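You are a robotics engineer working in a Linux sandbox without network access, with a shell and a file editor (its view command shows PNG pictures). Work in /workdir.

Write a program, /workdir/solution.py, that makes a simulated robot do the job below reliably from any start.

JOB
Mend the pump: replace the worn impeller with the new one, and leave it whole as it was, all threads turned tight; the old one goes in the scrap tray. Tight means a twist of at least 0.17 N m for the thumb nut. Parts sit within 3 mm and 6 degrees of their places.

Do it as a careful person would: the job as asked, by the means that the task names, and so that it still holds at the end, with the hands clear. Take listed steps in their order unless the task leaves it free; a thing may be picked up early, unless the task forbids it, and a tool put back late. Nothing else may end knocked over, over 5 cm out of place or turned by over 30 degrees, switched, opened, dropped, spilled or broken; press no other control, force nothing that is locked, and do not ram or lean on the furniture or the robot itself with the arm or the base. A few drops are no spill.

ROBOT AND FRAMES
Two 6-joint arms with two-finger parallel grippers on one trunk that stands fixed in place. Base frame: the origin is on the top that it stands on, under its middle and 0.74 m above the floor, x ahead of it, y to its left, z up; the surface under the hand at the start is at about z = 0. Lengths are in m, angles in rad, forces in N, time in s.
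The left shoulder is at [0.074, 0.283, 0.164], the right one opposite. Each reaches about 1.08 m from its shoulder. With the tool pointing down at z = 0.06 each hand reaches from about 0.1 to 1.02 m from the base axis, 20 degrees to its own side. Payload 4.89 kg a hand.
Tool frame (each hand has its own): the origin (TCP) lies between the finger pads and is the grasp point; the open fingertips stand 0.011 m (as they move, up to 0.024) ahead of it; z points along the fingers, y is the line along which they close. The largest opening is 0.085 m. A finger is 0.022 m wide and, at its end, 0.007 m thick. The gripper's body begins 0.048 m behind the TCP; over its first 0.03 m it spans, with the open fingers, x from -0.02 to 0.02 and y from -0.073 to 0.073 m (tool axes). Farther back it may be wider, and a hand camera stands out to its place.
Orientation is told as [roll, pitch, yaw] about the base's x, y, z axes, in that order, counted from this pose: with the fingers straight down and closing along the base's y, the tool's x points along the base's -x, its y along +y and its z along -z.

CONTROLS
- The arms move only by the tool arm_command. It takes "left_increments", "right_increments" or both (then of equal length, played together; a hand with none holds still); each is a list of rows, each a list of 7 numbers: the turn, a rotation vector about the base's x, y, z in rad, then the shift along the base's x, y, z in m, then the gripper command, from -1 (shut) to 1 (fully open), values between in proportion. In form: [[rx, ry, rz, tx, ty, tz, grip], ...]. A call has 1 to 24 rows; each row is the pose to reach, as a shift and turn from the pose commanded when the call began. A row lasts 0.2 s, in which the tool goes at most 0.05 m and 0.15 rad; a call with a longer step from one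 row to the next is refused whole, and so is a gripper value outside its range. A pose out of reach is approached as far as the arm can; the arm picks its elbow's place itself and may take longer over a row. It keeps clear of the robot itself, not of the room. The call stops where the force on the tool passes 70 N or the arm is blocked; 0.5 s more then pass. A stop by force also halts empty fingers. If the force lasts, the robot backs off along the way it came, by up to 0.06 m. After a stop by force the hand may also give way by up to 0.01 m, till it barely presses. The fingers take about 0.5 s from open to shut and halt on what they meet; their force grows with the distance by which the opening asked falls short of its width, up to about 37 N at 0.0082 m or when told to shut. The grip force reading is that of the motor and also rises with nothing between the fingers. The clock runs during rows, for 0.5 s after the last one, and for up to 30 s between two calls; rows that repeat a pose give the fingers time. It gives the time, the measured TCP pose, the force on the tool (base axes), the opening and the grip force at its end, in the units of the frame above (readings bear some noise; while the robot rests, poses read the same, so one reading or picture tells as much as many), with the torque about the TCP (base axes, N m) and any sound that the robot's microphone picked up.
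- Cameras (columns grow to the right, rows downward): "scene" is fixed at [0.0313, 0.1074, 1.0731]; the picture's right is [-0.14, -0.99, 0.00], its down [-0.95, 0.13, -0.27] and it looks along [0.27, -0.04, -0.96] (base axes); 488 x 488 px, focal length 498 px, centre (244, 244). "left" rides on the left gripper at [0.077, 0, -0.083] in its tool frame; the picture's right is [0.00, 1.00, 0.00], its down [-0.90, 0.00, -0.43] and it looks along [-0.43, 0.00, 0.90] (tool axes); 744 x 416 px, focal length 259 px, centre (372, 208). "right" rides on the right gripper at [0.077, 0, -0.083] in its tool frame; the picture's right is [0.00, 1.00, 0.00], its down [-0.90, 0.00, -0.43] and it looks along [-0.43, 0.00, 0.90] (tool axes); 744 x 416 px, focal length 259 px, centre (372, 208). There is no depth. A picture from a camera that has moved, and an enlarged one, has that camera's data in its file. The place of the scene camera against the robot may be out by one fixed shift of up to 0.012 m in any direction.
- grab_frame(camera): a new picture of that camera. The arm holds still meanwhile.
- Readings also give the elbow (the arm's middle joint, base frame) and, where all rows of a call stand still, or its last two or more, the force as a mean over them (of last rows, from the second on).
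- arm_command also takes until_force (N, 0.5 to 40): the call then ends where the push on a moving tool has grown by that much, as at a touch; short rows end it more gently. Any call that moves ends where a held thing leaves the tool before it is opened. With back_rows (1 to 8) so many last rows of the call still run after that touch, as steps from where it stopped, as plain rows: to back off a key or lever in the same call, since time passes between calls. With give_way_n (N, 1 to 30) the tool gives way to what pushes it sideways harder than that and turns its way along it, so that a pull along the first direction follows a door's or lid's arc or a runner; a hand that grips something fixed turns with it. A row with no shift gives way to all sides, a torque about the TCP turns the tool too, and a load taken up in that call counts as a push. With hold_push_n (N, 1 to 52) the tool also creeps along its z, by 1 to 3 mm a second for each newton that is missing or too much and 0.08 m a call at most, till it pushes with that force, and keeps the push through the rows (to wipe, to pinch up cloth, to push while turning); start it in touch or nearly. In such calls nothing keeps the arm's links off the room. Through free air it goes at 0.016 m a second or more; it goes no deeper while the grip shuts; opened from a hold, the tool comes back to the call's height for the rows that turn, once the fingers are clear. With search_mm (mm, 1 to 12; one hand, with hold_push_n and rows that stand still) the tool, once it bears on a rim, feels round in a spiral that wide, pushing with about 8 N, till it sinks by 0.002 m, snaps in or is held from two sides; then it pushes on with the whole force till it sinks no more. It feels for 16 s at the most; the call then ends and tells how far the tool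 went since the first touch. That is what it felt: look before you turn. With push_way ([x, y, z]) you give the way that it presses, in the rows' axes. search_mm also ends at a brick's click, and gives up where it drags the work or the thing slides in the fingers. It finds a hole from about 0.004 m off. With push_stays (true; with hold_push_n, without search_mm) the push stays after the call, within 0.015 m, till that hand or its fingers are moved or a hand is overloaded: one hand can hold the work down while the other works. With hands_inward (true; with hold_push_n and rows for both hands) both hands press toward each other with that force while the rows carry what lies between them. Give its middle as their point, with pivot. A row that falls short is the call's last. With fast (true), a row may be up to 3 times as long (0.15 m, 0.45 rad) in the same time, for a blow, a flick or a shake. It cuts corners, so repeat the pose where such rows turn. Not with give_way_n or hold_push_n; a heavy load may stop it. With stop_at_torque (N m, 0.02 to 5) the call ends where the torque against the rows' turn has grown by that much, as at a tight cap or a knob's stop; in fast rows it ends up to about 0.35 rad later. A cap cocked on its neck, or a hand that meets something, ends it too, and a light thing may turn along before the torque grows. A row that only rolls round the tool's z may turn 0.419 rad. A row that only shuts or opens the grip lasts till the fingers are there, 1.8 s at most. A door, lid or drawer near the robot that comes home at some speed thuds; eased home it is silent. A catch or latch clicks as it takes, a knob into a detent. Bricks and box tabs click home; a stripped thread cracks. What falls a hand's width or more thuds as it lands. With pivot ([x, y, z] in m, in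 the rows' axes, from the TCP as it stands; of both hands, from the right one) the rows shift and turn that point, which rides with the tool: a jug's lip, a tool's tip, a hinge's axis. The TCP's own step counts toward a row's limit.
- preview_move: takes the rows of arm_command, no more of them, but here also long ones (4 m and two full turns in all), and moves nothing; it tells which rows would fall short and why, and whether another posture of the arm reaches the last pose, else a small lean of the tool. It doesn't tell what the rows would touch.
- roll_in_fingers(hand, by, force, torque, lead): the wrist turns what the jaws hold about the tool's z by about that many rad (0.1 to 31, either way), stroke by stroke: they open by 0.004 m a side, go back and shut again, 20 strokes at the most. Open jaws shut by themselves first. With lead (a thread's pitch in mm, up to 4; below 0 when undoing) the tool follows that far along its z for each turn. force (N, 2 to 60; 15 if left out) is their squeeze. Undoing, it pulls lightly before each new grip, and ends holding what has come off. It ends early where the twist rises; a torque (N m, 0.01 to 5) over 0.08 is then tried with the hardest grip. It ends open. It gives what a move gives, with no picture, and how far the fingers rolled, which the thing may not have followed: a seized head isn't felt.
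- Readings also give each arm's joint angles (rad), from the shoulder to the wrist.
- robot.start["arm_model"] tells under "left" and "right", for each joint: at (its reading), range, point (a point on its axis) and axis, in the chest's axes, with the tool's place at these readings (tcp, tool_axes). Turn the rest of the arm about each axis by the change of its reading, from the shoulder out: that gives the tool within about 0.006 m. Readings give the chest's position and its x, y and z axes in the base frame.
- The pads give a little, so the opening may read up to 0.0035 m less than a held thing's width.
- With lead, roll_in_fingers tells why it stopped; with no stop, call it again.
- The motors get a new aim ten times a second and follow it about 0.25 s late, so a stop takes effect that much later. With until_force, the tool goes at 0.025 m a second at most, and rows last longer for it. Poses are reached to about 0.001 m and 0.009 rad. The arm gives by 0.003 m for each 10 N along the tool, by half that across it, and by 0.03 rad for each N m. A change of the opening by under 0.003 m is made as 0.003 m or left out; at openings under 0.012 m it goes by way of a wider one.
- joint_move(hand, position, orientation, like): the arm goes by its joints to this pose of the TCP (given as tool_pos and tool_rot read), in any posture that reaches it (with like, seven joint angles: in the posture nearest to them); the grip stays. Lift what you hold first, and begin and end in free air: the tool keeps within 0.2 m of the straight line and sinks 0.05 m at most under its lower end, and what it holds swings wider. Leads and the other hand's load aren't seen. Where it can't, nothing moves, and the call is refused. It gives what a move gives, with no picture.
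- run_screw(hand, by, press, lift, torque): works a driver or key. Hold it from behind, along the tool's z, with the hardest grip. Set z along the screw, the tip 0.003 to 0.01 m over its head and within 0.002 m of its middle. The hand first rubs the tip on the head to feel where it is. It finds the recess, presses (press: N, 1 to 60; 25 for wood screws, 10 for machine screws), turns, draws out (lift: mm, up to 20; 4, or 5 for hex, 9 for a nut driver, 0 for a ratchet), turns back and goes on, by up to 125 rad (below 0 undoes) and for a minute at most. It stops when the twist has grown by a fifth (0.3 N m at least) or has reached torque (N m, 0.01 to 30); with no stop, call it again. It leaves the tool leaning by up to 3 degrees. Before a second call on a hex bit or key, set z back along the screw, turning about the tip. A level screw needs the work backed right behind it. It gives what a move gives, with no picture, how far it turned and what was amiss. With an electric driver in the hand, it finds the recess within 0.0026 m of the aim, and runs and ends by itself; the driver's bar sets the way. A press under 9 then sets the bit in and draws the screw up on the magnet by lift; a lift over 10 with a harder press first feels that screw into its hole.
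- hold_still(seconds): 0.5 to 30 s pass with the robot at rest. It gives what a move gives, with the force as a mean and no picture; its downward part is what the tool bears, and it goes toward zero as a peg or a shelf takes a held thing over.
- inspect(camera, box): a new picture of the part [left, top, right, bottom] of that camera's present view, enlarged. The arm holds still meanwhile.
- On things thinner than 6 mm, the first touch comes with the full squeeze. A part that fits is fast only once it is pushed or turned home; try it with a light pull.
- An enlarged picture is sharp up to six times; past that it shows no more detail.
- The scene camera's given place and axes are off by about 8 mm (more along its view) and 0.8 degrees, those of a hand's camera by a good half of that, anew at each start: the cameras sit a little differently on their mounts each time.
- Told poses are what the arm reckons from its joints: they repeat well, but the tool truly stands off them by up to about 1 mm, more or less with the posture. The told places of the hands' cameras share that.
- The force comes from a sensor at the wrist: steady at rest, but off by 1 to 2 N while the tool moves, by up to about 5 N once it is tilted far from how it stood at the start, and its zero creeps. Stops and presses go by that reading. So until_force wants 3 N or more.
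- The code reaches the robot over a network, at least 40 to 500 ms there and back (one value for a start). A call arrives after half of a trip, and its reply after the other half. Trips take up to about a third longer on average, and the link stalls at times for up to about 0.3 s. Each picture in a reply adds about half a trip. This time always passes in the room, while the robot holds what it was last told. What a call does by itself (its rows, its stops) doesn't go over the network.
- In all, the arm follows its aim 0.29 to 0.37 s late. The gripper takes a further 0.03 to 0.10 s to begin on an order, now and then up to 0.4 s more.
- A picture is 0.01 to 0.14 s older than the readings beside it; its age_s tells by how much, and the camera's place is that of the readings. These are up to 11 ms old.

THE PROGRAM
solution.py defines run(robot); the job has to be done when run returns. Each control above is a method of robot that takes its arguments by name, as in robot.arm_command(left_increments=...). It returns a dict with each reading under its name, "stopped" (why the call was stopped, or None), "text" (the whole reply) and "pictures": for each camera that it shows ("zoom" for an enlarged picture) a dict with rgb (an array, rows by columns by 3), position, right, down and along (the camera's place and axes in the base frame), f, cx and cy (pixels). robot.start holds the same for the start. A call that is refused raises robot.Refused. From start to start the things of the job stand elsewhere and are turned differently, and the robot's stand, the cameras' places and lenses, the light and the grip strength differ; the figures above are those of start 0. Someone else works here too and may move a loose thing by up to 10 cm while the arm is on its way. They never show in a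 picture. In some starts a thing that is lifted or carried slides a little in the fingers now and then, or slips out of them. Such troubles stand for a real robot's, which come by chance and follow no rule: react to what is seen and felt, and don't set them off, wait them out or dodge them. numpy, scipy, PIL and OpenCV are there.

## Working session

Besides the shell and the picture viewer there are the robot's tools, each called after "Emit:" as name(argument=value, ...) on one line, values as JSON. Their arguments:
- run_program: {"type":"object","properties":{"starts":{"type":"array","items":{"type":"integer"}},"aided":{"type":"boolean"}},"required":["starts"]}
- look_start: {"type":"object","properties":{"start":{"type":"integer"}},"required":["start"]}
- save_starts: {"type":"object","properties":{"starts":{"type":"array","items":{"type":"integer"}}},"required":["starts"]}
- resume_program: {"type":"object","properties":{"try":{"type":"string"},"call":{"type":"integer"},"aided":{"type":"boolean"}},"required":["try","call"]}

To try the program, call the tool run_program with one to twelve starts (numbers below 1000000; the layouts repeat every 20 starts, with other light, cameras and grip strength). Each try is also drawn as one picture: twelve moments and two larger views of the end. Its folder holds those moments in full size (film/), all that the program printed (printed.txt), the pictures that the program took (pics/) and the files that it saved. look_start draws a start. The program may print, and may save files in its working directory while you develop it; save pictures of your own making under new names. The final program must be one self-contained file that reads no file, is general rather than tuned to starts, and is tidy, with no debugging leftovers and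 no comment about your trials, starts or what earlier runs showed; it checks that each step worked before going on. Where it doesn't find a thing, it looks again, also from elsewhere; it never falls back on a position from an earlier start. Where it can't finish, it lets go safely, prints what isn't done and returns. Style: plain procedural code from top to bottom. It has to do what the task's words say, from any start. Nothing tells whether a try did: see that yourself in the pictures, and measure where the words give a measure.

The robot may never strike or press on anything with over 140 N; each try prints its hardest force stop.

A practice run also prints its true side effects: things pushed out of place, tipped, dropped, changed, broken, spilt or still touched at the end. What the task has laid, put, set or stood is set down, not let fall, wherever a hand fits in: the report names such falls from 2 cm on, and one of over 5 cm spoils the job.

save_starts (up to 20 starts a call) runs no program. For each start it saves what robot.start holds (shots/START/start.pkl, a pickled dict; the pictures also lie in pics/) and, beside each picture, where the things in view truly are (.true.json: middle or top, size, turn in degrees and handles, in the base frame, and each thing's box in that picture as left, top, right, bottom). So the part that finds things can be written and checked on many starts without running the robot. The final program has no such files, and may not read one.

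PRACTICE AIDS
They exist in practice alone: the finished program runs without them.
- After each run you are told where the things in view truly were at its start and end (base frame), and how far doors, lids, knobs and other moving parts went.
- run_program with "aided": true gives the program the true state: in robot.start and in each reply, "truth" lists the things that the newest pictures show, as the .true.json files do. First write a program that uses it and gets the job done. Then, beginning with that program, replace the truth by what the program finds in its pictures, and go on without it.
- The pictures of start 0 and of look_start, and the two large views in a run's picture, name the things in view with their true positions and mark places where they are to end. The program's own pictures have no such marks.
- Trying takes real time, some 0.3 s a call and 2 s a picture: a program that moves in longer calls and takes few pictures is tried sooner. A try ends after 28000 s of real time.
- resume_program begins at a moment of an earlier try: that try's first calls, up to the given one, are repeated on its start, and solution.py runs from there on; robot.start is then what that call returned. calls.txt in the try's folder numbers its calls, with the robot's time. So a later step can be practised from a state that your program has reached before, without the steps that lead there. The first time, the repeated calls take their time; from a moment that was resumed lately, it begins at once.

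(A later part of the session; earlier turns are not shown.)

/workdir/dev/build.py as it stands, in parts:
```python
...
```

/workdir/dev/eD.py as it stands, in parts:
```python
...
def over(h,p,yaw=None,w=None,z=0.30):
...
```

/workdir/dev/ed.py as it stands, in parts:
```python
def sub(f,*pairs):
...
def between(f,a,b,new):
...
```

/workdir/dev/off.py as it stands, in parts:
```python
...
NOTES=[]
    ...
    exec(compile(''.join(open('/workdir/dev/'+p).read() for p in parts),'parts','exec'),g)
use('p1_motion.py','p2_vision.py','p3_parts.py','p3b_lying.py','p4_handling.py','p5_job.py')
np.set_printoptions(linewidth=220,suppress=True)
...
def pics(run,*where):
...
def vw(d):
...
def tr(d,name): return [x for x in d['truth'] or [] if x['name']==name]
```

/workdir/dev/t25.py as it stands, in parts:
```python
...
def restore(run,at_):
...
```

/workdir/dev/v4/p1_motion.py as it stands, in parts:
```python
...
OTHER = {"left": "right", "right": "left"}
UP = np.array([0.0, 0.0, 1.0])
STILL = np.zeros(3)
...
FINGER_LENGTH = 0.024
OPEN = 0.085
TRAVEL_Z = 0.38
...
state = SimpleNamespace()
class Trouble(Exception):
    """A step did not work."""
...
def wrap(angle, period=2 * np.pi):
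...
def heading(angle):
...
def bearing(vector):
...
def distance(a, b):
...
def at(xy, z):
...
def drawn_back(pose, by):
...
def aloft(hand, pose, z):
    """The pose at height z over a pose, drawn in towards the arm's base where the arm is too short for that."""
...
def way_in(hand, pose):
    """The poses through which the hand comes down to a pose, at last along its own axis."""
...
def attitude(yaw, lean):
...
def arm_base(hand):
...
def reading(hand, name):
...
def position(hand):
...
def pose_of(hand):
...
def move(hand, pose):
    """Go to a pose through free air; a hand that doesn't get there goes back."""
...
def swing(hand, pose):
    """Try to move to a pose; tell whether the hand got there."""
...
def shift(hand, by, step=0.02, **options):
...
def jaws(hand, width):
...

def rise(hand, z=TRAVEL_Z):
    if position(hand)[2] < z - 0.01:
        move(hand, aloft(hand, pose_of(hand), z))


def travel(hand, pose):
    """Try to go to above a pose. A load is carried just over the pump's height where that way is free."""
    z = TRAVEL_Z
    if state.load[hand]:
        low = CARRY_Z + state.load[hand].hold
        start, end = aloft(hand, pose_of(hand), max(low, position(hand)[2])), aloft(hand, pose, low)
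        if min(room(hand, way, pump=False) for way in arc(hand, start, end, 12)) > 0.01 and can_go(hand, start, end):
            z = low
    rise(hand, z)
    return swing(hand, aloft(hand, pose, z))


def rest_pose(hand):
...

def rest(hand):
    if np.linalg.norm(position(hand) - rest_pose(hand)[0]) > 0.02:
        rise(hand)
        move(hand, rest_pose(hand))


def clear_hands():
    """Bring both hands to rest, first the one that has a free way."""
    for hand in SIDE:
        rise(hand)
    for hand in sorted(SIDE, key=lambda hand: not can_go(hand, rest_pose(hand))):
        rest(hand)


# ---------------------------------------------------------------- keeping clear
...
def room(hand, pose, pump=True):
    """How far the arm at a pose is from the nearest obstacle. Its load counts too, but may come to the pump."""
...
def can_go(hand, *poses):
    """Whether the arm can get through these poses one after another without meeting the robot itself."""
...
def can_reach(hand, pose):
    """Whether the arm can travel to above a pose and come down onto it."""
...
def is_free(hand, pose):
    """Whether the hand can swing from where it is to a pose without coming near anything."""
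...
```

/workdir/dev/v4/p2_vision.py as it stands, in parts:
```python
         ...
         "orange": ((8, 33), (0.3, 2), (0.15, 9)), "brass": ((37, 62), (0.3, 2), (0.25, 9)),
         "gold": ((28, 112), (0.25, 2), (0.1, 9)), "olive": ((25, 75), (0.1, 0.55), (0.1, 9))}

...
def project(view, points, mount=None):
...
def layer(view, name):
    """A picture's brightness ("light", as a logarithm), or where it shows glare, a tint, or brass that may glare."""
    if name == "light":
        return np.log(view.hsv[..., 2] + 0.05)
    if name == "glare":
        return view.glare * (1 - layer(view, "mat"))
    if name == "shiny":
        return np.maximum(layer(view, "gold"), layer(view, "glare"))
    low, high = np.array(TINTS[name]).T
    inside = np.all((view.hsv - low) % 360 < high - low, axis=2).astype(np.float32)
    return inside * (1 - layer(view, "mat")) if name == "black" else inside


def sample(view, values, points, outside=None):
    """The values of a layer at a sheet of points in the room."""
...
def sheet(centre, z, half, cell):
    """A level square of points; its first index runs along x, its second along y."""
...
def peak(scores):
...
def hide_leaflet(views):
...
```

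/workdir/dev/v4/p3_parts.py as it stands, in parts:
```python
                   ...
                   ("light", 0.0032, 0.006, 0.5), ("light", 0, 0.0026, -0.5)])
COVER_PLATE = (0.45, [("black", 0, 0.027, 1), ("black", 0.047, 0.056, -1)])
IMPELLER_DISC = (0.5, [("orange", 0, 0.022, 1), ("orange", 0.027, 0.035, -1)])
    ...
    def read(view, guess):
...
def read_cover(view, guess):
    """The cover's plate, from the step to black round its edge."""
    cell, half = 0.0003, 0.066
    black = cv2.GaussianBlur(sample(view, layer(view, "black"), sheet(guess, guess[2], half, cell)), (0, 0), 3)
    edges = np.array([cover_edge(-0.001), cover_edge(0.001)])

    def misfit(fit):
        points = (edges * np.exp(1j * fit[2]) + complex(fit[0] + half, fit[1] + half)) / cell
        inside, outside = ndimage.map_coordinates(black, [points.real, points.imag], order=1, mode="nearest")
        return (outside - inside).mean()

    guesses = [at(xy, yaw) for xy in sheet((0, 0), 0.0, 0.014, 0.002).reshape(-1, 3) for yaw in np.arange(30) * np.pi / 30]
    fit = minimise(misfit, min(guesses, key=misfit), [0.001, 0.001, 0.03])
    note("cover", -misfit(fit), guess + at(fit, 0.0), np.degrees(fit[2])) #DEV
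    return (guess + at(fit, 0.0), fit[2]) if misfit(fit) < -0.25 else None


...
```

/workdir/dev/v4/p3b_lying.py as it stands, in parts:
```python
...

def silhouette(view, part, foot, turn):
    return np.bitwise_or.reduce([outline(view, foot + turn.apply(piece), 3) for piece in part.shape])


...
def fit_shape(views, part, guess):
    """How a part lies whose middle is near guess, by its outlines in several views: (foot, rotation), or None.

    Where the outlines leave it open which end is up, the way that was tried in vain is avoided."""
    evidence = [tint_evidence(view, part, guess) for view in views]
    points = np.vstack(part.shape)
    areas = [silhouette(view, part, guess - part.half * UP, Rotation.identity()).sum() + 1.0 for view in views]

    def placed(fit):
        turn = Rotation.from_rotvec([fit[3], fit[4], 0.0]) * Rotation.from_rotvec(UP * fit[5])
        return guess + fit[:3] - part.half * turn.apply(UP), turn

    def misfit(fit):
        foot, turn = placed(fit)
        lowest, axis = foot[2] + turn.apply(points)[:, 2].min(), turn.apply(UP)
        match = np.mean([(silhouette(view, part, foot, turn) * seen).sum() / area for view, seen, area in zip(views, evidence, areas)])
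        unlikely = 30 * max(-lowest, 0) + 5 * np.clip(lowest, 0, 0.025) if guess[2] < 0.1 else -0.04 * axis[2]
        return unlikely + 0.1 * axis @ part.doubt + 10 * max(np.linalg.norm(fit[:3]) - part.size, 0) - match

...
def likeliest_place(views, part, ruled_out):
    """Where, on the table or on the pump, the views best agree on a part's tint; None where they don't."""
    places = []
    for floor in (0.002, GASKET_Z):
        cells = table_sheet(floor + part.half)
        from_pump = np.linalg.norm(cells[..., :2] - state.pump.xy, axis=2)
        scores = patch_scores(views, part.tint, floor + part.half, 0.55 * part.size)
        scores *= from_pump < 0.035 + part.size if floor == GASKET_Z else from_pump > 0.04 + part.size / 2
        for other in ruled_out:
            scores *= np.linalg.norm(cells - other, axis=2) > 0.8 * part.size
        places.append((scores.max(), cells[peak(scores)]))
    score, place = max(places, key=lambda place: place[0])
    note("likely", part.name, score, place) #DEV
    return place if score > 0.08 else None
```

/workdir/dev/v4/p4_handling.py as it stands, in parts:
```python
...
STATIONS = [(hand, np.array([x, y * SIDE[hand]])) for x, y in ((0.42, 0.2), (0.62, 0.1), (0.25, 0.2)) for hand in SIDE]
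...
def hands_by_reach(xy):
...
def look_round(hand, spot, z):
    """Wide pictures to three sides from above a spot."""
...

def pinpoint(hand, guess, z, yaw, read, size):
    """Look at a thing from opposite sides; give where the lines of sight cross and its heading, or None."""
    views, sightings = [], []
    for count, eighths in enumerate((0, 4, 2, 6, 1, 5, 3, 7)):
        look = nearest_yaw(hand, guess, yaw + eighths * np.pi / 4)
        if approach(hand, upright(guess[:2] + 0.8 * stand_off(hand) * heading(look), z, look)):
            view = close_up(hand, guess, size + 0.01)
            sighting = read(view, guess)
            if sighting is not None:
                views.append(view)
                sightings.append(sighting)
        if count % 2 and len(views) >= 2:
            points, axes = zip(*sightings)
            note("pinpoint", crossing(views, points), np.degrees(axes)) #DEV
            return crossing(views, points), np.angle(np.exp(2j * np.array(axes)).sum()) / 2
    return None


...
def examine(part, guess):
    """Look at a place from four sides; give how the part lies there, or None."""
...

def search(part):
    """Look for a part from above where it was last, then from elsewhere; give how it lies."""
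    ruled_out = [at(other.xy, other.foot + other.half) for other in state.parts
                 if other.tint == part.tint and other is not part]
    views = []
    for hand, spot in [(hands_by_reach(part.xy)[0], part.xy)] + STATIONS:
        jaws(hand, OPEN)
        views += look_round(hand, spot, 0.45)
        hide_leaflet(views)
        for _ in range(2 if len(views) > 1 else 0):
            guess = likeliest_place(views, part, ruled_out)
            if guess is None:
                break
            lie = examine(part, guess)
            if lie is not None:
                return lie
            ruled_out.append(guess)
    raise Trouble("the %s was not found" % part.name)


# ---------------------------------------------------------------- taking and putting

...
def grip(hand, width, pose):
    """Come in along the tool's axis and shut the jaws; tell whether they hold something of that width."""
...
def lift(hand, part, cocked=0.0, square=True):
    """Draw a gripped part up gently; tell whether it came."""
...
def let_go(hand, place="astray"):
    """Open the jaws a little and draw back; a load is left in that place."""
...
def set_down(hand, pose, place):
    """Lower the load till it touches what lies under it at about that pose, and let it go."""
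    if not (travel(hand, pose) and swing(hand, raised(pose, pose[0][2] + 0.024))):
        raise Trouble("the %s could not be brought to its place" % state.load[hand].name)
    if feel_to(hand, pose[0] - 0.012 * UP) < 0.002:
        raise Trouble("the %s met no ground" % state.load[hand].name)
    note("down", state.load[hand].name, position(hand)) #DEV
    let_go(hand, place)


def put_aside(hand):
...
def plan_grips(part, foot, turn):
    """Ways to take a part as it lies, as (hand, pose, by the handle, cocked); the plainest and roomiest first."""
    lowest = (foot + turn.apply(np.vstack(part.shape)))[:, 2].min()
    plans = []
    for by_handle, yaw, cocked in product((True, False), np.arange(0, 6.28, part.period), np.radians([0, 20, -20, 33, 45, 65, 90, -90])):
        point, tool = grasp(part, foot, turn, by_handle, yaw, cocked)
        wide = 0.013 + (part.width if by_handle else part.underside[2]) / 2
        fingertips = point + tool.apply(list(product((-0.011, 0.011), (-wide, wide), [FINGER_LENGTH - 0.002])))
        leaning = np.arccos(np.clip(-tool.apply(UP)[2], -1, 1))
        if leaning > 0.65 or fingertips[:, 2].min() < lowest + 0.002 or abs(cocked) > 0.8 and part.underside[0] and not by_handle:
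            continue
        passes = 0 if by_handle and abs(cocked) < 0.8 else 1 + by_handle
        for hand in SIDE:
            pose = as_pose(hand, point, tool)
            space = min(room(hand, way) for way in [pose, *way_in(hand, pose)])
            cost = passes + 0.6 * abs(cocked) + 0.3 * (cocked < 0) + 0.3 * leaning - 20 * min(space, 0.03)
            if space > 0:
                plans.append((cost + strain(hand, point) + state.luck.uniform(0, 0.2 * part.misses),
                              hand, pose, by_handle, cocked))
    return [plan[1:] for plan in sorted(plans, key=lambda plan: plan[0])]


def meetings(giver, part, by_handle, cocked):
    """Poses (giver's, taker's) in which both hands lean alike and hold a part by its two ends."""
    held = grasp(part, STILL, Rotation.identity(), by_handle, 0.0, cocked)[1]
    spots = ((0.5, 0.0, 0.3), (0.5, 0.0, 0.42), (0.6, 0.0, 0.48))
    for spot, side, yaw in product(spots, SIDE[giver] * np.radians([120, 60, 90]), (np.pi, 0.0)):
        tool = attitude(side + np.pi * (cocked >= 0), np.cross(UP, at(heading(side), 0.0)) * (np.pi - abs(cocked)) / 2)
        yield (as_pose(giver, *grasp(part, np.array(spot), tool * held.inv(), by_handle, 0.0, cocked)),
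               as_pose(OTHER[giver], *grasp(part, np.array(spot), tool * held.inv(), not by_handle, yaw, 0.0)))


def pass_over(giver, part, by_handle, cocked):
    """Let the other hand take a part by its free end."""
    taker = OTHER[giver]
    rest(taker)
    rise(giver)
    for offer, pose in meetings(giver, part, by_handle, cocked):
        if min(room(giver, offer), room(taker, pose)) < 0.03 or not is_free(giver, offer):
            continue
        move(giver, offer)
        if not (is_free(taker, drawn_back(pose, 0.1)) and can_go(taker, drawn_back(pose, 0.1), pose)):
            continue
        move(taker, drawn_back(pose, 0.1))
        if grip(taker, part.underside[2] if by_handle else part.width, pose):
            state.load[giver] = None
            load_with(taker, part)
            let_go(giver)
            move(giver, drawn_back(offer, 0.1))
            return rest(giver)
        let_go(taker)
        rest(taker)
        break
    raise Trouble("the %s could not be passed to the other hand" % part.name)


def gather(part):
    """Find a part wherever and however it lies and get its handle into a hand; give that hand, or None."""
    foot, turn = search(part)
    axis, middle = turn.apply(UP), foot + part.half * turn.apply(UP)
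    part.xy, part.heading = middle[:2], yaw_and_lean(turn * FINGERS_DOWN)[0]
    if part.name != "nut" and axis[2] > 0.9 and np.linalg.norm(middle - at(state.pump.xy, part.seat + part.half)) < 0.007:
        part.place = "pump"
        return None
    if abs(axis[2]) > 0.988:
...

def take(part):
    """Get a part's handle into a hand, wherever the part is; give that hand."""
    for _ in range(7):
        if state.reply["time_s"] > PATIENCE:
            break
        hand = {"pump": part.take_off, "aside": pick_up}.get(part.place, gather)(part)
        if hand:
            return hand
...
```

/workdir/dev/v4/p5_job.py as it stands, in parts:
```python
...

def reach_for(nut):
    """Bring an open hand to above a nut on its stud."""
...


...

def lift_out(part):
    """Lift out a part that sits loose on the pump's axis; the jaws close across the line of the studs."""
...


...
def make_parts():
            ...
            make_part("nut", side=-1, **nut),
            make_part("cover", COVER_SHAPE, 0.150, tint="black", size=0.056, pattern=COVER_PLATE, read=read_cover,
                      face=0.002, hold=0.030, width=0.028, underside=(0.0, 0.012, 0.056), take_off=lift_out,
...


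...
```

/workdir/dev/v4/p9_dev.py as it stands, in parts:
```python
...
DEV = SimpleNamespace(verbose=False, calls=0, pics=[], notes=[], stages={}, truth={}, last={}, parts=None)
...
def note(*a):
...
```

Emit:
resume_program(try="027_start41", call=726, aided=true)

```text
start 41: the program ran to its end; ended at 987 s after 9 calls; force stops 0; side effects: none; picture: runs/028_start41/film.png
truly, at the start (base frame, m): roof cooler pump middle [0.22, -0.002, 0.083], turned -98.0 degrees; new impeller middle [0.177, 0.205, 0.017], turned -149.0 degrees; pump cover middle [0.214, -0.001, 0.159], turned -98.0 degrees; thumb nut middle [0.219, 0.035, 0.167], turned -98.0 degrees; thumb nut middle [0.209, -0.036, 0.167], turned -98.0 degrees; pump strainer middle [0.214, -0.001, 0.167], turned -98.0 degrees; scrap top [0.334, -0.204, 0.004], turned -121.0 degrees; pump leaflet middle [0.559, 0.003, 0.133], turned -84.0 degrees
truly, at the end (base frame, m): roof cooler pump middle [0.219, -0.002, 0.083], turned -97.0 degrees; new impeller middle [0.177, 0.205, 0.017], turned -149.0 degrees; thumb nut middle [0.361, 0.14, 0.013], turned -72.0 degrees; pump strainer middle [0.48, 0.36, 0.036], turned -98.0 degrees; worn impeller middle [0.339, -0.201, 0.016], turned 155.0 degrees; scrap top [0.334, -0.204, 0.004], turned -121.0 degrees
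left (array([ 0.322 , -0.2107,  0.0766]), np.float64(0.5205288794803977), array([ 0.1761, -0.3013,  0.    ])) [1.101, 0.628, 0.0, 1.484, 2.089, 1.92, 1.627]
right (array([ 0.4503, -0.5197,  0.4993]), np.float64(-0.5880090000637503), array([ 0.0067,  0.0064, -0.    ])) [-0.592, -0.182, 0.0, 1.332, 1.141, 1.569, -0.003]
left hand would fall short: row 1, 2, 3, 4, 5, 6, 7, 8, 9, 10, 11, 12 (row 1: the arm would meet the other arm; short by 0.03 m and 0.0 rad; another posture of the arm reaches the last pose)
risen (array([ 0.3221, -0.2105,  0.0772]), np.float64(0.5205288794803977), array([ 0.1761, -0.3013,  0.    ]))
every row is in reach
JM time_s: 986.5
left_tool_pos: [0.4499, 0.5199, 0.5002]
left_tool_rot: [-0.002, 0.0, 0.586]
left_wrist_force: [0.0, 0.1, -0.1]
left_torque: [-0.01, 0.0, 0.0]
left_opening: 0.0264
left_grasp_force: 0.0
left_joint angles: [-0.592, -0.185, 0.0, 1.333, 1.148, 1.569, -0.005]
left_elbow: [-0.0009, 0.371, 0.582]
right_tool_pos: [0.4504, -0.5196, 0.4993]
right_tool_rot: [0.002, 0.009, -0.588]
right_wrist_force: [0.1, 0.7, -0.2]
right_torque: [-0.11, 0.02, -0.03]
right_opening: 0.0129
right_grasp_force: 0.0
right_joint angles: [-0.592, -0.182, 0.0, 1.332, 1.141, 1.569, -0.003]
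right_elbow: [-0.0001, -0.3719, 0.5821]
chest position: [0.0001, 0.0, 0.164]
chest axes: [[1.0, 0.0002, 0.0], [-0.0002, 1.0, 0.
left (array([0.4499, 0.5199, 0.5002]), np.float64(0.5860000000000001), array([-0.0017, -0.0011,  0.    ])) [-0.592, -0.185, 0.0, 1.333, 1.148, 1.569, -0.005]
```

Emit:
resume_program(try="027_start51", call=877, aided=true)

```text
start 51: the program ran to its end; ended at 1280 s after 3 calls; force stops 0; side effects: none; picture: runs/029_start51/film.png
truly, at the start (base frame, m): roof cooler pump middle [0.18, -0.088, 0.083], turned 82.0 degrees; new impeller middle [-0.104, -0.227, 0.021], turned -150.0 degrees; pump cover middle [0.186, -0.089, 0.159], turned 82.0 degrees; thumb nut middle [0.182, -0.124, 0.167], turned 82.0 degrees; thumb nut middle [0.191, -0.053, 0.167], turned 82.0 degrees; pump strainer middle [0.186, -0.089, 0.167], turned 82.0 degrees; scrap top [0.156, 0.165, 0.004], turned 33.0 degrees; teapot crown middle [0.382, 0.028, 0.018], turned 51.0 degrees
truly, at the end (base frame, m): roof cooler pump middle [0.18, -0.089, 0.083], turned 84.0 degrees; new impeller middle [0.187, -0.089, 0.149], turned -8.0 degrees; pump cover middle [0.426, -0.023, 0.009], turned 125.0 degrees; thumb nut middle [0.5, 0.02, 0.013], turned 101.0 degrees; thumb nut middle [0.4, -0.1, 0.013], turned 82.0 degrees; pump strainer middle [0.361, 0.16, 0.036], turned -56.0 degrees; worn impeller middle [0.154, 0.162, 0.016], turned 62.0 degrees; scrap top [0.156, 0.165, 0.004], turned 33.0 degrees
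left (array([-0.1725,  0.1279,  0.45  ]), np.float64(-1.3139999999999998), array([ 0.0005, -0.0019,  0.    ])) [1.876, -0.295, 0.0, 1.552, 1.255, 1.573, 0.562]
right (array([ 0.4506, -0.5192,  0.4996]), np.float64(-0.588), array([ 0.0017, -0.0011,  0.    ])) [-0.588, -0.185, 0.0, 1.335, 1.15, 1.569, 0.0]
every row is in reach
left hand would fall short: row 2, 3, 4, 5, 6, 7, 8 (row 2: the arm would meet the robot's body; short by 0.027 m and 0.052 rad; another posture of the arm reaches the last pose)
JM time_s: 1279.9
left_tool_pos: [0.45, 0.5202, 0.4997]
left_tool_rot: [-0.005, 0.002, 0.59]
left_wrist_force: [0.5, 0.0, 0.3]
left_torque: [0.03, 0.03, 0.02]
left_opening: 0.0851
left_grasp_force: 0.0
left_joint angles: [-0.593, -0.185, 0.0, 1.335, 1.148, 1.566, -0.003]
left_elbow: [-0.001, 0.3698, 0.582]
right_tool_pos: [0.4507, -0.5191, 0.4996]
right_tool_rot: [0.002, 0.0, -0.588]
right_wrist_force: [0.4, -0.2, -0.7]
right_torque: [0.07, 0.06, -0.03]
right_opening: 0.0851
right_grasp_force: 0.0
right_joint angles: [-0.588, -0.183, 0.0, 1.335, 1.15, 1.569, 0.0]
right_elbow: [-0.0009, -0.3712, 0.5821]
chest position: [0.0001, -0.0, 0.1641]
chest axes: [[1.0, 0.0, 0.0], [0.0, 1.0, 0.0], [0.0, 0
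left (array([0.45  , 0.5202, 0.4997]), np.float64(0.5900050000120834), array([-0.0053, -0.0011,  0.    ])) [-0.593, -0.185, 0.0, 1.335, 1.148, 1.566, -0.003]
```

Emit:
resume_program(try="027_start53", call=862, aided=true)

```text
start 53: the program ran to its end; ended at 1283 s after 7 calls; force stops 0; side effects: none; picture: runs/030_start53/film.png
truly, at the start (base frame, m): roof cooler pump middle [0.257, 0.005, 0.083], turned -138.0 degrees; new impeller middle [0.305, 0.23, 0.021], turned 106.0 degrees; pump cover middle [0.253, 0.01, 0.159], turned -138.0 degrees; thumb nut middle [0.28, 0.034, 0.167], turned -138.0 degrees; thumb nut middle [0.226, -0.014, 0.167], turned -138.0 degrees; pump strainer middle [0.253, 0.01, 0.167], turned -138.0 degrees; scrap top [0.392, -0.185, 0.004], turned -76.0 degrees; pump leaflet middle [0.575, 0.151, 0.133], turned -90.0 degrees; scrap tray middle [0.392, -0.185, 0.011], turned -76.0 degrees; spares board middle [0.292, 0.288, 0.01], turned -107.0 degrees
truly, at the end (base frame, m): pump cover middle [0.56, -0.22, 0.009], turned -139.0 degrees; thumb nut middle [0.501, -0.34, 0.013], turned -116.0 degrees; pump strainer middle [0.081, 0.138, 0.036], turned -140.0 degrees; scrap top [0.392, -0.185, 0.004], turned -76.0 degrees
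left (array([0.2519, 0.0086, 0.2211]), np.float64(1.9620000000000002), array([ 0.0008, -0.0018,  0.    ])) [0.836, -0.089, 0.0, 1.983, 1.894, 1.573, 2.798]
right (array([ 0.4568, -0.5106,  0.4958]), np.float64(-0.5065876387624493), array([ 0.0532, -0.0009,  0.    ])) [-0.588, 0.318, 0.0, 0.815, 4.245, -1.525, 3.06]
every row is in reach
risen (array([0.2514, 0.0091, 0.3803]), np.float64(1.9620020000013332), array([-0.0011, -0.0026,  0.    ]))
every row is in reach
JM time_s: 1274.0
left_tool_pos: [0.45, 0.52, 0.4998]
left_tool_rot: [0.0, 0.0, 0.588]
left_wrist_force: [-0.2, -0.3, 0.3]
left_torque: [0.06, -0.02, 0.01]
left_opening: 0.026
left_grasp_force: 0.0
left_joint angles: [-0.592, -0.185, 0.0, 1.335, 1.15, 1.571, -0.003]
left_elbow: [-0.001, 0.371, 0.5822]
right_tool_pos: [0.4568, -0.5106, 0.4958]
right_tool_rot: [0.047, 0.025, -0.506]
right_wrist_force: [0.4, -0.4, -0.3]
right_torque: [0.07, 0.09, -0.01]
right_opening: 0.056
right_grasp_force: 0.1
right_joint angles: [-0.588, 0.318, 0.0, 0.815, 4.245, -1.525, 3.06]
right_elbow: [0.1741, -0.488, 0.5681]
chest position: [0.0, -0.0001, 0.1639]
chest axes: [[1.0, 0.0, 0.0], [0.0, 1.0, 0.0], [0.0, 0.0, 
left (array([0.45  , 0.52  , 0.4998]), np.float64(0.5880000000000001), array([ 0., -0.,  0.])) [-0.592, -0.185, 0.0, 1.335, 1.15, 1.571, -0.003]
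every row is in reach
right hand would fall short: row 10, 11, 12 (row 10: joint 6 at its end (1 is at the shoulder); short by 0.002 m and 0.052 rad; another posture of the arm reaches the last pose)
JM time_s: 1282.7
left_tool_pos: [0.4501, 0.5202, 0.4998]
left_tool_rot: [0.0, 0.0, 0.588]
left_wrist_force: [-0.2, -0.2, 0.3]
left_torque: [0.05, -0.03, 0.02]
left_opening: 0.026
left_grasp_force: 0.0
left_joint angles: [-0.592, -0.185, 0.0, 1.335, 1.15, 1.571, -0.003]
left_elbow: [-0.001, 0.371, 0.5822]
right_tool_pos: [0.4499, -0.5197, 0.5001]
right_tool_rot: [-0.002, -0.004, -0.587]
right_wrist_force: [0.0, -0.4, -0.1]
right_torque: [0.08, 0.01, -0.02]
right_opening: 0.056
right_grasp_force: 0.0
right_joint angles: [-0.588, -0.187, 0.0, 1.337, 1.154, 1.573, -0.002]
right_elbow: [-0.0019, -0.37, 0.5818]
chest position: [0.0, -0.0001, 0.1639]
chest axes: [[1.0, 0.0, 0.0], [0.0, 1.0, 0.0], [0.
right (array([ 0.4499, -0.5197,  0.5001]), np.float64(-0.5870040000066666), array([-0.0039, -0.0022,  0.    ])) [-0.588, -0.187, 0.0, 1.337, 1.154, 1.573, -0.002]
```

```bash
cd /workdir/dev; cat > t27.py <<'E'
from t25 import *
def stat(v,p,r=0.004):
    P=sheet(p,p[2],r,0.001)
    return np.round([np.median(sample(v,np.ascontiguousarray(v.hsv[...,k]),P)) for k in range(3)],2)
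n=0
for run in sorted(glob.glob('/workdir/runs/02[267]_start*')):
    run=os.path.basename(run)
    try: D=pics(run,'examine')
    except Exception as e: continue
    seen=0
    for d in D:
        c=tr(d,'pump cover')
        if not c or c[0]['centre'][2]>0.05: continue
        c=c[0]; p=np.array(c['centre'])
        h=d['read'][d['camera']+'_tool_pos']
        if distance(h,p)>0.17 : continue
        v=vw(d)
        px=project(v,p[None])[0]
        if not (200<px[0]<544 and 100<px[1]<316): continue
        z=p[2]+(0.007 if c['tilt']>90 else -0.007)
        print(run,d['call'],c['tilt'],[stat(v,at(p[:2]+s*0.024*heading(np.radians(c['yaw'])+np.pi/2*k),z),0.002) for s,k in ((1,0),(-1,0),(1,1),(-1,1))])
        seen+=1
        if seen>=4: break
E
python3 t27.py
```

```text
027_start0 712 0 [array([217.5 ,   0.07,   0.31], dtype=float32), array([219.68,   0.09,   0.27], dtype=float32), array([214.31,   0.06,   0.28], dtype=float32), array([226.73,   0.04,   0.3 ], dtype=float32)]
027_start0 715 0 [array([226.19,   0.1 ,   0.42], dtype=float32), array([226.26,   0.07,   0.32], dtype=float32), array([227.52,   0.1 ,   0.44], dtype=float32), array([225.26,   0.11,   0.42], dtype=float32)]
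027_start0 718 0 [array([201.13,   0.05,   0.21], dtype=float32), array([195.18,   0.08,   0.21], dtype=float32), array([201.32,   0.06,   0.21], dtype=float32), array([205.38,   0.06,   0.23], dtype=float32)]
027_start0 721 0 [array([205.06,   0.06,   0.3 ], dtype=float32), array([211.76,   0.1 ,   0.39], dtype=float32), array([206.3 ,   0.09,   0.31], dtype=float32), array([205.09,   0.09,   0.34], dtype=float32)]
027_start41 589 0 [array([200.94,   0.08,   0.57], dtype=float32), array([201.2 ,   0.08,   0.49], dtype=float32), array([200.13,   0.08,   0.52], dtype=float32), array([200.72,   0.08,   0.54], dtype=float32)]
027_start41 592 0 [array([208.74,   0.1 ,   0.32], dtype=float32), array([208.54,   0.1 ,   0.29], dtype=float32), array([210.52,   0.1 ,   0.3 ], dtype=float32), array([206.83,   0.11,   0.31], dtype=float32)]
027_start41 595 0 [array([199.68,   0.09,   0.29], dtype=float32), array([205.55,   0.09,   0.25], dtype=float32), array([202.56,   0.08,   0.35], dtype=float32), array([206.57,   0.1 ,   0.27], dtype=float32)]
027_start41 598 0 [array([203.96,   0.08,   0.34], dtype=float32), array([205.35,   0.09,   0.31], dtype=float32), array([200.78,   0.1 ,   0.32], dtype=float32), array([204.41,   0.1 ,   0.33], dtype=float32)]
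027_start45 640 0 [array([193.52,   0.05,   0.56], dtype=float32), array([201.88,   0.08,   0.5 ], dtype=float32), array([199.42,   0.08,   0.51], dtype=float32), array([200.89,   0.08,   0.51], dtype=float32)]
027_start45 643 0 [array([206.76,   0.1 ,   0.32], dtype=float32), array([205.68,   0.1 ,   0.34], dtype=float32), array([206.2 ,   0.11,   0.33], dtype=float32), array([202.75,   0.11,   0.35], dtype=float32)]
027_start45 646 0 [array([204.28,   0.09,   0.28], dtype=float32), array([207.  ,   0.12,   0.34], dtype=float32), array([205.81,   0.11,   0.33], dtype=float32), array([204.97,   0.1 ,   0.24], dtype=float32)]
027_start45 649 0 [array([202.36,   0.1 ,   0.34], dtype=float32), array([202.53,   0.11,   0.32], dtype=float32), array([199.37,   0.11,   0.33], dtype=float32), array([203.81,   0.12,   0.32], dtype=float32)]
027_start46 851 0 [array([191.88,   0.11,   0.36], dtype=float32), array([196.63,   0.13,   0.34], dtype=float32), array([192.43,   0.12,   0.37], dtype=float32), array([195.95,   0.13,   0.35], dtype=float32)]
027_start46 857 0 [array([202.12,   0.1 ,   0.27], dtype=float32), array([204.24,   0.1 ,   0.26], dtype=float32), array([202.28,   0.12,   0.28], dtype=float32), array([197.89,   0.08,   0.29], dtype=float32)]
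027_start53 952 0 [array([189.45,   0.1 ,   0.4 ], dtype=float32), array([187.64,   0.09,   0.45], dtype=float32), array([186.97,   0.09,   0.45], dtype=float32), array([191.02,   0.09,   0.4 ], dtype=float32)]
027_start53 955 0 [array([203.9 ,   0.1 ,   0.34], dtype=float32), array([208.85,   0.09,   0.28], dtype=float32), array([203.8 ,   0.11,   0.34], dtype=float32), array([203.79,   0.1 ,   0.34], dtype=float32)]
027_start53 958 0 [array([204.47,   0.05,   0.23], dtype=float32), array([198.85,   0.05,   0.26], dtype=float32), array([185.72,   0.04,   0.23], dtype=float32), array([200.14,   0.05,   0.24], dtype=float32)]
027_start53 961 0 [array([216.79,   0.11,   0.52], dtype=float32), array([208.87,   0.05,   0.28], dtype=float32), array([215.57,   0.09,   0.31], dtype=float32), array([212.57,   0.08,   0.45], dtype=float32)]
027_start56 918 0 [array([216.22,   0.09,   0.34], dtype=float32), array([217.44,   0.1 ,   0.54], dtype=float32), array([215.39,   0.09,   0.42], dtype=float32), array([218.09,   0.08,   0.32], dtype=float32)]
027_start56 921 0 [array([199.93,   0.09,   0.45], dtype=float32), array([200.95,   0.11,   0.37], dtype=float32), array([202.07,   0.1 ,   0.38], dtype=float32), array([200.89,   0.09,   0.33], dtype=float32)]
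027_start56 924 0 [array([201.97,   0.08,   0.23], dtype=float32), array([201.08,   0.08,   0.24], dtype=float32), array([190.78,   0.06,   0.24], dtype=float32), array([195.7 ,   0.07,   0.21], dtype=float32)]
027_start56 927 0 [array([209.83,   0.06,   0.4 ], dtype=float32), array([216.67,   0.05,   0.4 ], dtype=float32), array([219.28,   0.09,   0.36], dtype=float32), array([211.43,   0.06,   0.45], dtype=float32)]
```

```bash
cd /workdir/dev; python3 - <<'E'
from ed import *
sub('p2_vision.py','''"olive": ((25, 75), (0.1, 0.55), (0.1, 9))}''','''"olive": ((25, 75), (0.1, 0.55), (0.1, 9)),
         "slate": ((183, 260), (0.035, 0.2), (0.1, 0.7))}
# The brass and the cover look different where they catch the light.
EITHER = {"shiny": ("gold", "glare"), "dark": ("black", "slate")}''',
'''    """A picture's brightness ("light", as a logarithm), or where it shows glare, a tint, or brass that may glare."""''','''    """A picture's brightness ("light", as a logarithm), or where it shows glare or a tint."""''',
'''    if name == "shiny":
        return np.maximum(layer(view, "gold"), layer(view, "glare"))
''','''    if name in EITHER:
        return np.maximum(*(layer(view, tint) for tint in EITHER[name]))
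''')
E
cat > t28.py <<'E'
from t25 import *
import re
def cases(run,name):
    L=open('/workdir/runs/%s/notes.txt'%run).read().splitlines(); out=[]; st=None; g=None
    for l in L:
        if '=====' in l: st=l.split('===== ')[1]
        m=re.match(r'\s*(\d+)\s+\S+ likely %s \S+ \[(.*)\]'%name,l)
        if m: g=(int(m[1]),np.array(m[2].split(),float))
        m=re.match(r'\s*(\d+)\s+\S+ shape %s '%name,l)
        if m and g: out.append((st,g[0],int(m[1]),g[1])); g=None
    return out
TN={'nut':'thumb nut','cover':'pump cover','strainer':'pump strainer'}
def evaluate(name,tints,runs,limit=14):
  for run in runs:
    C=cases(run,name)[:limit]
    if not C: continue
    D=pics(run,'examine')
    for st,c0,c1,g in C:
        restore(run,st); part=[p for p in state.parts if p.name==name][0]
        ds=[d for d in D if c0<d['call']<=c1]
        if len(ds)<2: continue
        T=[x for d in ds for x in tr(d,TN.get(name,name)) if np.linalg.norm(x['centre']-g)<0.06]
        views=[vw(d) for d in ds]; res=[]
        for t in tints:
            part.tint=t; NOTES.clear(); r=fit_shape(views,part,g); n=NOTES[-1]
            mid=n[3]+part.half*n[4]
            res.append('%s %.2f %s'%('OK ' if r else 'no ',n[2][0]-n[2][1],'err %.4f tilt %3.0f'%(np.linalg.norm(mid-T[0]['centre']),np.degrees(np.arccos(n[4][2]))) if T else ''))
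        print(run,c0,g,'true tilt %s'%T[0]['tilt'] if T else 'false',*res,sep=' | ',flush=True)
if __name__=='__main__':
    evaluate('cover',('black','dark'),[os.path.basename(r) for r in sorted(glob.glob('/workdir/runs/027_start*'))],9)
E
time python3 t28.py
```

```text
027_start0 | 707 | [ 0.42  -0.03   0.011] | true tilt 0 | OK  1.80 err 0.0019 tilt   0 | OK  1.83 err 0.0015 tilt   0
027_start0 | 1013 | [ 0.425 -0.105  0.011] | true tilt 0 | OK  1.83 err 0.0008 tilt   1 | OK  1.84 err 0.0010 tilt   1
027_start41 | 583 | [0.53  0.52  0.011] | true tilt 0 | OK  1.57 err 0.0013 tilt   1 | OK  1.85 err 0.0009 tilt   1
027_start45 | 635 | [0.45  0.47  0.011] | true tilt 0 | OK  1.53 err 0.0006 tilt   1 | OK  1.80 err 0.0008 tilt   1
027_start45 | 960 | [0.4   0.13  0.011] | true tilt 0 | OK  1.26 err 0.0010 tilt   1 | OK  1.55 err 0.0006 tilt   1
027_start46 | 597 | [0.235 0.25  0.011] | false | no  0.89  | no  0.15 
027_start46 | 614 | [0.37  0.27  0.011] | false | no  0.35  | no  0.09 
027_start46 | 644 | [0.335 0.475 0.011] | false | no  0.42  | no  0.19 
027_start46 | 659 | [-0.07   0.335  0.011] | false | no  0.81  | no  0.79 
027_start46 | 694 | [-0.065 -0.315  0.011] | false | no  0.51  | no  0.87 
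027_start46 | 738 | [0.205 0.45  0.011] | false | no  0.46  | no  0.24 
027_start46 | 756 | [0.325 0.065 0.159] | false | no  1.14  | no  0.99 
027_start46 | 827 | [0.235 0.25  0.011] | false | no  0.90  | no  0.32 
027_start46 | 844 | [0.37  0.275 0.011] | false | no  0.37  | no  0.01 
027_start51 | 858 | [-0.135 -0.015  0.011] | false | no  0.94  | no  0.87 
027_start53 | 930 | [ 0.56  -0.21   0.011] | true tilt 0 | OK  1.56 err 0.0006 tilt   0 | OK  1.83 err 0.0004 tilt   0
027_start56 | 885 | [-0.055  0.635  0.011] | false | no  0.14  | no  0.14 
027_start56 | 912 | [ 0.125 -0.13   0.011] | true tilt 0 | OK  1.59 err 0.0016 tilt   0 | OK  1.82 err 0.0015 tilt   0
027_start56 | 966 | [ 0.27  -0.06   0.011] | true tilt 169 | no  0.84 err 0.0115 tilt  20 | OK  1.18 err 0.0019 tilt 172
027_start56 | 981 | [ 0.28  -0.055  0.159] | false | no  0.43  | no  0.43 
027_start56 | 1011 | [0.385 0.445 0.011] | false | no  0.28  | no  0.26 
027_start56 | 1026 | [0.245 0.46  0.011] | false | no  0.42  | no  0.41 
027_start56 | 1058 | [0.365 0.24  0.011] | false | no  0.55  | no  0.39 
027_start56 | 1073 | [-0.06  -0.3    0.011] | false | no  0.41  | no  0.42 
027_start56 | 1118 | [0.22  0.255 0.011] | false | no  0.35  | no  0.35 
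real	3m38.163s
user	3m38.005s
sys	0m0.320s
```

```bash
cd /workdir/dev; python3 - <<'E'
from ed import *
between('p1_motion.py','def rise(hand','def travel(','''def rise(hand, z=TRAVEL_Z):
    """Go straight up; where the other arm is in the way, edge away from it first."""
    for _ in range(4):
        if position(hand)[2] > z - 0.01 or swing(hand, aloft(hand, pose_of(hand), z)):
            return
        away = heading(bearing(position(hand)[:2] - arm_base(OTHER[hand])))
        shift(hand, 0.03 * at(away, 0.5), until_force=4)
    raise Trouble("the %s hand could not be raised" % hand)


''')
between('p1_motion.py','def rest(hand)','def clear_hands(','''def rest(hand):
    """Bring a hand to rest; by its joints where the plain way is barred or the wrist has flipped over."""
    point, yaw, _ = rest_pose(hand)
    there = np.linalg.norm(position(hand) - point) < 0.02
    if not there:
        rise(hand)
        there = swing(hand, rest_pose(hand))
    if not there or reading(hand, "joint angles")[5] < 0:
        note("by joints", hand) #DEV
        state.reply = state.robot.joint_move(hand=hand, position=point.tolist(), orientation=[0.0, 0.0, float(yaw)],
                                             like=list(state.robot.start[hand + "_joint angles"]))


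''')
sub('p3b_lying.py','''    """Where, on the table or on the pump, the views best agree on a part's tint; None where they don't."""''',
'''    """Where, on the table or on the pump, the views best agree on a part's tint; None where they don't.

    Places near to where the part was last count for more."""''',
'''        places.append((scores.max(), cells[peak(scores)]))
''','''        scores *= (scores > 0.08) / (1 + (np.linalg.norm(cells[..., :2] - part.xy, axis=2) / 0.4) ** 2)
        places.append((scores.max(), cells[peak(scores)]))
''','return place if score > 0.08 else None','return place if score > 0 else None')
between('p4_handling.py','def search(part)','# ---------------------------------------------------------------- taking and putting','''def search(part):
    """Look for a part from above where it was last, then from elsewhere; give how it lies."""
    twins = [at(other.xy, other.foot + other.half) for other in state.parts if other.name == part.name and other is not part]
    views, ruled_out = [], list(twins)
    for hand, spot in [(hands_by_reach(part.xy)[0], part.xy)] + STATIONS:
        jaws(hand, OPEN)
        views += look_round(hand, spot, 0.45)
        hide_leaflet(views)
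        for _ in range(2 if len(views) > 1 else 0):
            guess = likeliest_place(views, part, ruled_out)
            if guess is None:
                break
            lie = examine(part, guess)
            if lie is not None and all(np.linalg.norm(middle_of(part, *lie) - twin) > 0.012 for twin in twins):
                return lie
            ruled_out.append(guess)
    raise Trouble("the %s was not found" % part.name)


''')
sub('p3b_lying.py','''def silhouette(view''','''def middle_of(part, foot, turn):
    return foot + part.half * turn.apply(UP)


def lowest_of(part, foot, turn):
    return foot[2] + turn.apply(np.vstack(part.shape))[:, 2].min()


def silhouette(view''','''    points = np.vstack(part.shape)
''','','foot[2] + turn.apply(points)[:, 2].min(), turn','lowest_of(part, foot, turn), turn')
sub('p4_handling.py','''    lowest = (foot + turn.apply(np.vstack(part.shape)))[:, 2].min()
''','''    lowest = lowest_of(part, foot, turn)
''','np.radians([120, 60, 90])','np.radians([120, 60, 135, 45])',
'''            move(giver, drawn_back(offer, 0.1))
            return rest(giver)
''','''            swing(giver, drawn_back(offer, 0.1))
            rest(giver)
            return rest(taker)
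''','''        if min(room(giver, offer), room(taker, pose)) < 0.03 or not is_free(giver, offer):
            continue
        move(giver, offer)
        if not (is_free(taker, drawn_back(pose, 0.1)) and can_go(taker, drawn_back(pose, 0.1), pose)):
            continue
        move(taker, drawn_back(pose, 0.1))
''','''        start = drawn_back(pose, 0.1)
        if not (min(room(giver, offer), room(taker, pose)) > 0.03 and is_free(giver, offer) and swing(giver, offer)):
            continue
        if not (is_free(taker, start) and can_go(taker, start, pose) and swing(taker, start)):
            continue
''','pose[0] - 0.012 * UP) < 0.002','pose[0] - 0.024 * UP) < 0.002')
between('p4_handling.py','def gather(part)','def take(part)','''def come_over(part, foot, turn):
    """Bring a hand to above the best grip in reach on a part that lies so; give that plan, or None."""
    for hand, pose, by_handle, cocked in plan_grips(part, foot, turn)[:80]:
        rest(OTHER[hand])
        if can_reach(hand, pose) and travel(hand, way_in(hand, pose)[0]) and swing(hand, way_in(hand, pose)[1]):
            note("gather", part.name, hand, pose, by_handle, cocked) #DEV
            return hand, pose, by_handle, cocked
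    return None


def fetch_out(part, ground):
    """Grip a part anyhow where it can't be taken properly, with the fingertips just over the ground, and lay it aside."""
    note("fetch out", part.name, ground) #DEV
    plan = come_over(part, at(part.xy, ground + 0.003 + FINGER_LENGTH - part.hold), Rotation.from_rotvec(UP * part.heading))
    if plan is not None:
        hand, pose, _, cocked = plan
        widest = min(1.4 * part.size, 0.07)
        grip(hand, widest, pose)
        if 0.004 < reading(hand, "opening") < widest and lift(hand, part, cocked, False):
            put_aside(hand)
        else:
            let_go(hand)
    part.place, part.misses, part.doubt = "astray", part.misses + 1, STILL


def gather(part):
    """Find a part wherever and however it lies and get its handle into a hand; give that hand, or None."""
    foot, turn = search(part)
    axis, middle, length = turn.apply(UP), middle_of(part, foot, turn), turn.apply([1.0, 0.0, 0.0])
    part.xy, part.heading = middle[:2], bearing(length)
    if part.name != "nut" and axis[2] > 0.9 and np.linalg.norm(middle - at(state.pump.xy, part.seat + part.half)) < 0.007:
        part.place = "pump"
        return None
    if abs(axis[2]) > 0.988:
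        axis = np.sign(axis[2]) * UP
    across = np.cross(axis, length if part.name == "cover" or abs(axis[2]) == 1 else -UP)
    across /= np.linalg.norm(across)
    square = Rotation.from_matrix(np.c_[np.cross(across, axis), across, axis])
    plan = come_over(part, middle - part.half * axis, square) if part.misses % 3 < 2 else None
    if plan is None:
        return fetch_out(part, max(lowest_of(part, foot, turn), 0.0))
    hand, pose, by_handle, cocked = plan
    passed = not by_handle or abs(cocked) > 0.8
    if not (grip(hand, part.width if by_handle else part.underside[2], pose)
            and lift(hand, part, 0.0 if passed else cocked, axis[2] == 1 and cocked == 0)):
        part.misses, part.doubt = part.misses + 1, axis
        return let_go(hand)
    part.misses, part.doubt = 0, STILL
    while not by_handle or abs(cocked) > 0.8:
        pass_over(hand, part, by_handle, cocked)
        hand, by_handle, cocked = OTHER[hand], not by_handle, 0.0
    return hand


''')
sub('p5_job.py','0.150, tint="black"','0.150, tint="dark"')
E
cat > t29.py <<'E'
from t25 import *
import re
src=open('/workdir/dev/p3_parts.py').read()
for run in [os.path.basename(r) for r in sorted(glob.glob('/workdir/runs/026_start*'))]:
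    out=[]
    D=[d for d in pics(run,'pinpoint') if 'lift_out' in d['where'] or 'pick_up' in d['where'] or 'reach_for' in d['where']]
    L=open('/workdir/runs/%s/notes.txt'%run).read()
    calls={int(m[1]):np.array(m[2].split(),float) for m in re.finditer(r'\s*(\d+)\s+\S+ cover \S+ \[(.*)\]',L)}
    for d in D:
        if d['call'] not in calls: continue
        c=tr(d,'pump cover')
        if not c: continue
        v=vw(d); g=calls[d['call']]; r=[]
        for t in ('black','dark'):
            exec(src.replace('layer(view, "black")','layer(view, "%s")'%t)); NOTES.clear(); read_cover(v,g); n=NOTES[-1]
            r+=[n[1],1000*distance(n[2],c[0]['centre']),wrap(n[3]-c[0]['yaw'],180)]
        out.append([g[2]]+r)
    out=np.array(out); print(run); print(np.round(out[[0,1,-4,-3,-2,-1]],2))
E
time python3 t29.py
```

```text
026_start0
[[ 0.15  0.44  1.17 -2.15  0.42  1.16 -2.23]
 [ 0.15  0.48  0.47 -1.07  0.47  0.52 -1.5 ]
 [ 0.15  0.53  1.13 -1.13  0.52  1.14 -1.2 ]
 [ 0.15  0.61  0.9  -0.02  0.6   0.87 -0.02]
 [ 0.15  0.68  0.5   0.18  0.67  0.6   0.29]
 [ 0.15  0.58  1.22  0.46  0.68  1.23  0.44]]
026_start10
[[ 0.15  0.54  0.69  0.24  0.54  0.63  0.39]
 [ 0.15  0.55  0.85  0.55  0.54  0.83  0.66]
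 [ 0.15  0.68  0.39  0.42  0.67  0.39  0.59]
 [ 0.15  0.57  1.52  0.22  0.64  1.08  0.21]
 [ 0.    0.72  1.39 -0.02  0.72  1.39 -0.02]
 [ 0.    0.72  0.3  -0.04  0.72  0.3  -0.04]]
026_start12
[[ 0.15  0.36  0.64 -6.09  0.43  0.24 -6.22]
 [ 0.15  0.47  1.16 -1.16  0.46  1.26 -1.24]
 [ 0.15  0.67  0.57 -0.34  0.67  0.5  -0.32]
 [ 0.15  0.47  0.56 -2.58  0.62  0.72 -0.39]
 [ 0.    0.64  1.67 -0.14  0.71  1.66 -0.18]
 [ 0.    0.57  1.42 -0.34  0.72  1.4  -0.18]]
026_start14
[[ 0.15  0.39  0.99 -1.18  0.39  1.   -1.18]
 [ 0.15  0.49  0.88 -0.72  0.47  1.06 -1.14]
 [ 0.15  0.63  1.1   0.35  0.62  1.03  0.44]
 [ 0.15  0.6   0.66  0.57  0.66  0.56  0.56]
 [ 0.    0.71  1.05  0.14  0.71  1.05  0.14]
 [ 0.    0.67  0.8   0.25  0.71  0.76  0.29]]
026_start17
[[ 0.15  0.37  1.34 -7.04  0.42  0.52 -7.  ]
 [ 0.15  0.5   0.81 -1.09  0.48  0.93 -0.97]
 [ 0.15  0.59  0.67  0.32  0.58  0.56  0.49]
 [ 0.15  0.55  1.1   0.89  0.54  1.31  0.86]
 [ 0.    0.69  0.86  0.1   0.72  0.81  0.09]
 [ 0.    0.71  1.03  0.1   0.71  1.03  0.1 ]]
026_start18
[[ 0.15  0.37  2.74 -2.02  0.37  3.05 -3.22]
 [ 0.15  0.48  0.48 -1.42  0.47  0.62 -1.83]
 [ 0.15  0.56  0.94 -0.02  0.53  0.74 -0.12]
 [ 0.15  0.55  1.05  0.61  0.64  0.94  0.55]
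 [ 0.    0.71  0.78  0.15  0.71  0.78  0.15]
 [ 0.    0.71  1.23  0.21  0.71  1.23  0.21]]
026_start19
[[ 0.15  0.39  2.27 -4.53  0.39  2.35 -4.71]
 [ 0.15  0.5   0.92 -0.84  0.5   0.99 -1.  ]
 [ 0.15  0.63  1.14  0.3   0.63  1.16  0.36]
 [ 0.15  0.6   0.34  0.34  0.67  0.3   0.25]
 [ 0.    0.71  1.34  0.04  0.71  1.34  0.04]
 [ 0.    0.69  0.73 -0.01  0.71  0.64  0.06]]
026_start2
[[ 0.15  0.47  1.17 -1.11  0.46  1.09 -1.89]
 [ 0.15  0.47  0.6  -1.63  0.47  0.61 -1.65]
 [ 0.15  0.53  0.78 -0.49  0.52  0.82 -0.5 ]
 [ 0.15  0.53  0.97 -0.01  0.53  0.96 -0.03]
 [ 0.    0.71  0.83 -0.06  0.71  0.83 -0.06]
 [ 0.    0.71  0.99 -0.06  0.71  0.99 -0.06]]
026_start3
[[  0.15   0.55   0.71  -0.24   0.55   0.7   -0.19]
 [  0.15   0.55   0.65   0.56   0.55   0.56   0.24]
 [  0.     0.04  38.83 -75.62   0.04  38.83 -75.62]
 [  0.    -0.    62.07   0.    -0.    62.07   0.  ]
 [  0.     0.04  41.23  66.22   0.04  41.23  66.22]
 [  0.     0.05  53.07 -62.33  -0.    61.61   0.  ]]
026_start4
[[ 0.15  0.45  0.78 -1.65  0.43  1.06 -1.6 ]
 [ 0.15  0.51  0.82 -1.07  0.47  0.84 -1.53]
 [ 0.15  0.68  0.22 -0.18  0.67  0.25 -0.07]
 [ 0.15  0.54  1.98 -0.3   0.68  1.84 -0.45]
 [ 0.    0.65  1.44 -0.38  0.71  1.33 -0.26]
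 [ 0.    0.62  0.85 -0.38  0.71  0.94 -0.28]]
026_start5
[[ 0.15  0.54  1.59 -0.37  0.53  1.46 -0.6 ]
 [ 0.15  0.35  0.44 -0.83  0.52  0.29 -0.84]
 [ 0.    0.17 16.56 -5.88  0.72  0.42 -0.19]
 [ 0.    0.72  1.45 -0.02  0.72  1.45 -0.02]
 [ 0.    0.66  1.46 -0.13  0.72  1.4  -0.16]
 [ 0.    0.71  0.65 -0.    0.71  0.62  0.01]]
026_start9
[[0.15 0.55 0.84 1.05 0.53 0.94 1.23]
 [0.15 0.51 0.6  1.55 0.5  0.61 1.58]
 [0.15 0.7  1.22 0.39 0.65 0.89 0.15]
 [0.15 0.63 0.26 0.44 0.66 0.39 0.31]
 [0.   0.71 1.   0.18 0.71 1.   0.18]
 [0.   0.71 0.64 0.16 0.71 0.64 0.16]]
real	0m57.946s
user	0m56.494s
sys	0m1.691s
```

```bash
cd /workdir/dev; python3 - <<'E'
from ed import *
sub('p3_parts.py','''[("black", 0, 0.027, 1), ("black", 0.047, 0.056, -1)]''','''[("dark", 0, 0.027, 1), ("dark", 0.047, 0.056, -1)]''',
'from the step to black round','from the step to dark round',
'black = cv2.GaussianBlur(sample(view, layer(view, "black")','dark = cv2.GaussianBlur(sample(view, layer(view, "dark")','map_coordinates(black,','map_coordinates(dark,')
E
cat > t30.py <<'E'
from t25 import *
# offline check of the fetch-out plans for the nuts that lay beside the pump
for run,st,xy in (('027_start55','undo the first',(0.245,0.036)),('027_start3','tighten the first',(0.549,-0.033))):
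    restore(run,st); nut=state.parts[1]; nut.xy=np.array(xy)
    print(state.pump.xy,distance(xy,state.pump.xy))
    P=plan_grips(nut,at(nut.xy,0.003+FINGER_LENGTH-nut.hold),Rotation.identity())
    print(len(P))
    for h,pose,b,c in P[:4]: print(h,pose,b,round(c,2),round(room(h,pose),3),(pose[0]+FINGER_LENGTH*attitude(*pose[1:]).apply(UP)).round(4))
    for d in (0.06,0.065,0.07):
        nut.xy=state.pump.xy+d*heading(0.3); print(d,len(plan_grips(nut,at(nut.xy,0.003+FINGER_LENGTH-nut.hold),Rotation.identity())))
E
python3 t30.py; python3 build.py
```

```text
[0.17248571 0.05438982] 0.07480980818832574
0
0.06 0
0.065 0
0.07 4
[ 0.57821134 -0.10751531] 0.08003645381140875
6
right (array([ 0.54530518, -0.02660038,  0.02931484]), np.float64(-1.0471975511965983), array([-0.30229989, -0.17453293,  0.        ])) True -0.35 0.013 [ 0.5494 -0.0337  0.0068]
left (array([ 0.54530518, -0.02660038,  0.02931484]), np.float64(-1.0471975511965983), array([-0.30229989, -0.17453293,  0.        ])) True -0.35 0.013 [ 0.5494 -0.0337  0.0068]
right (array([ 0.549     , -0.02561036,  0.02931484]), np.float64(-1.570796326794897), array([-0.34906585,  0.        ,  0.        ])) True -0.35 0.011 [ 0.549  -0.0338  0.0068]
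left (array([ 0.549     , -0.02561036,  0.02931484]), np.float64(-1.5707963267948968), array([-0.34906585,  0.        ,  0.        ])) True -0.35 0.011 [ 0.549  -0.0338  0.0068]
0.06 0
0.065 0
0.07 2
1922 lines
```

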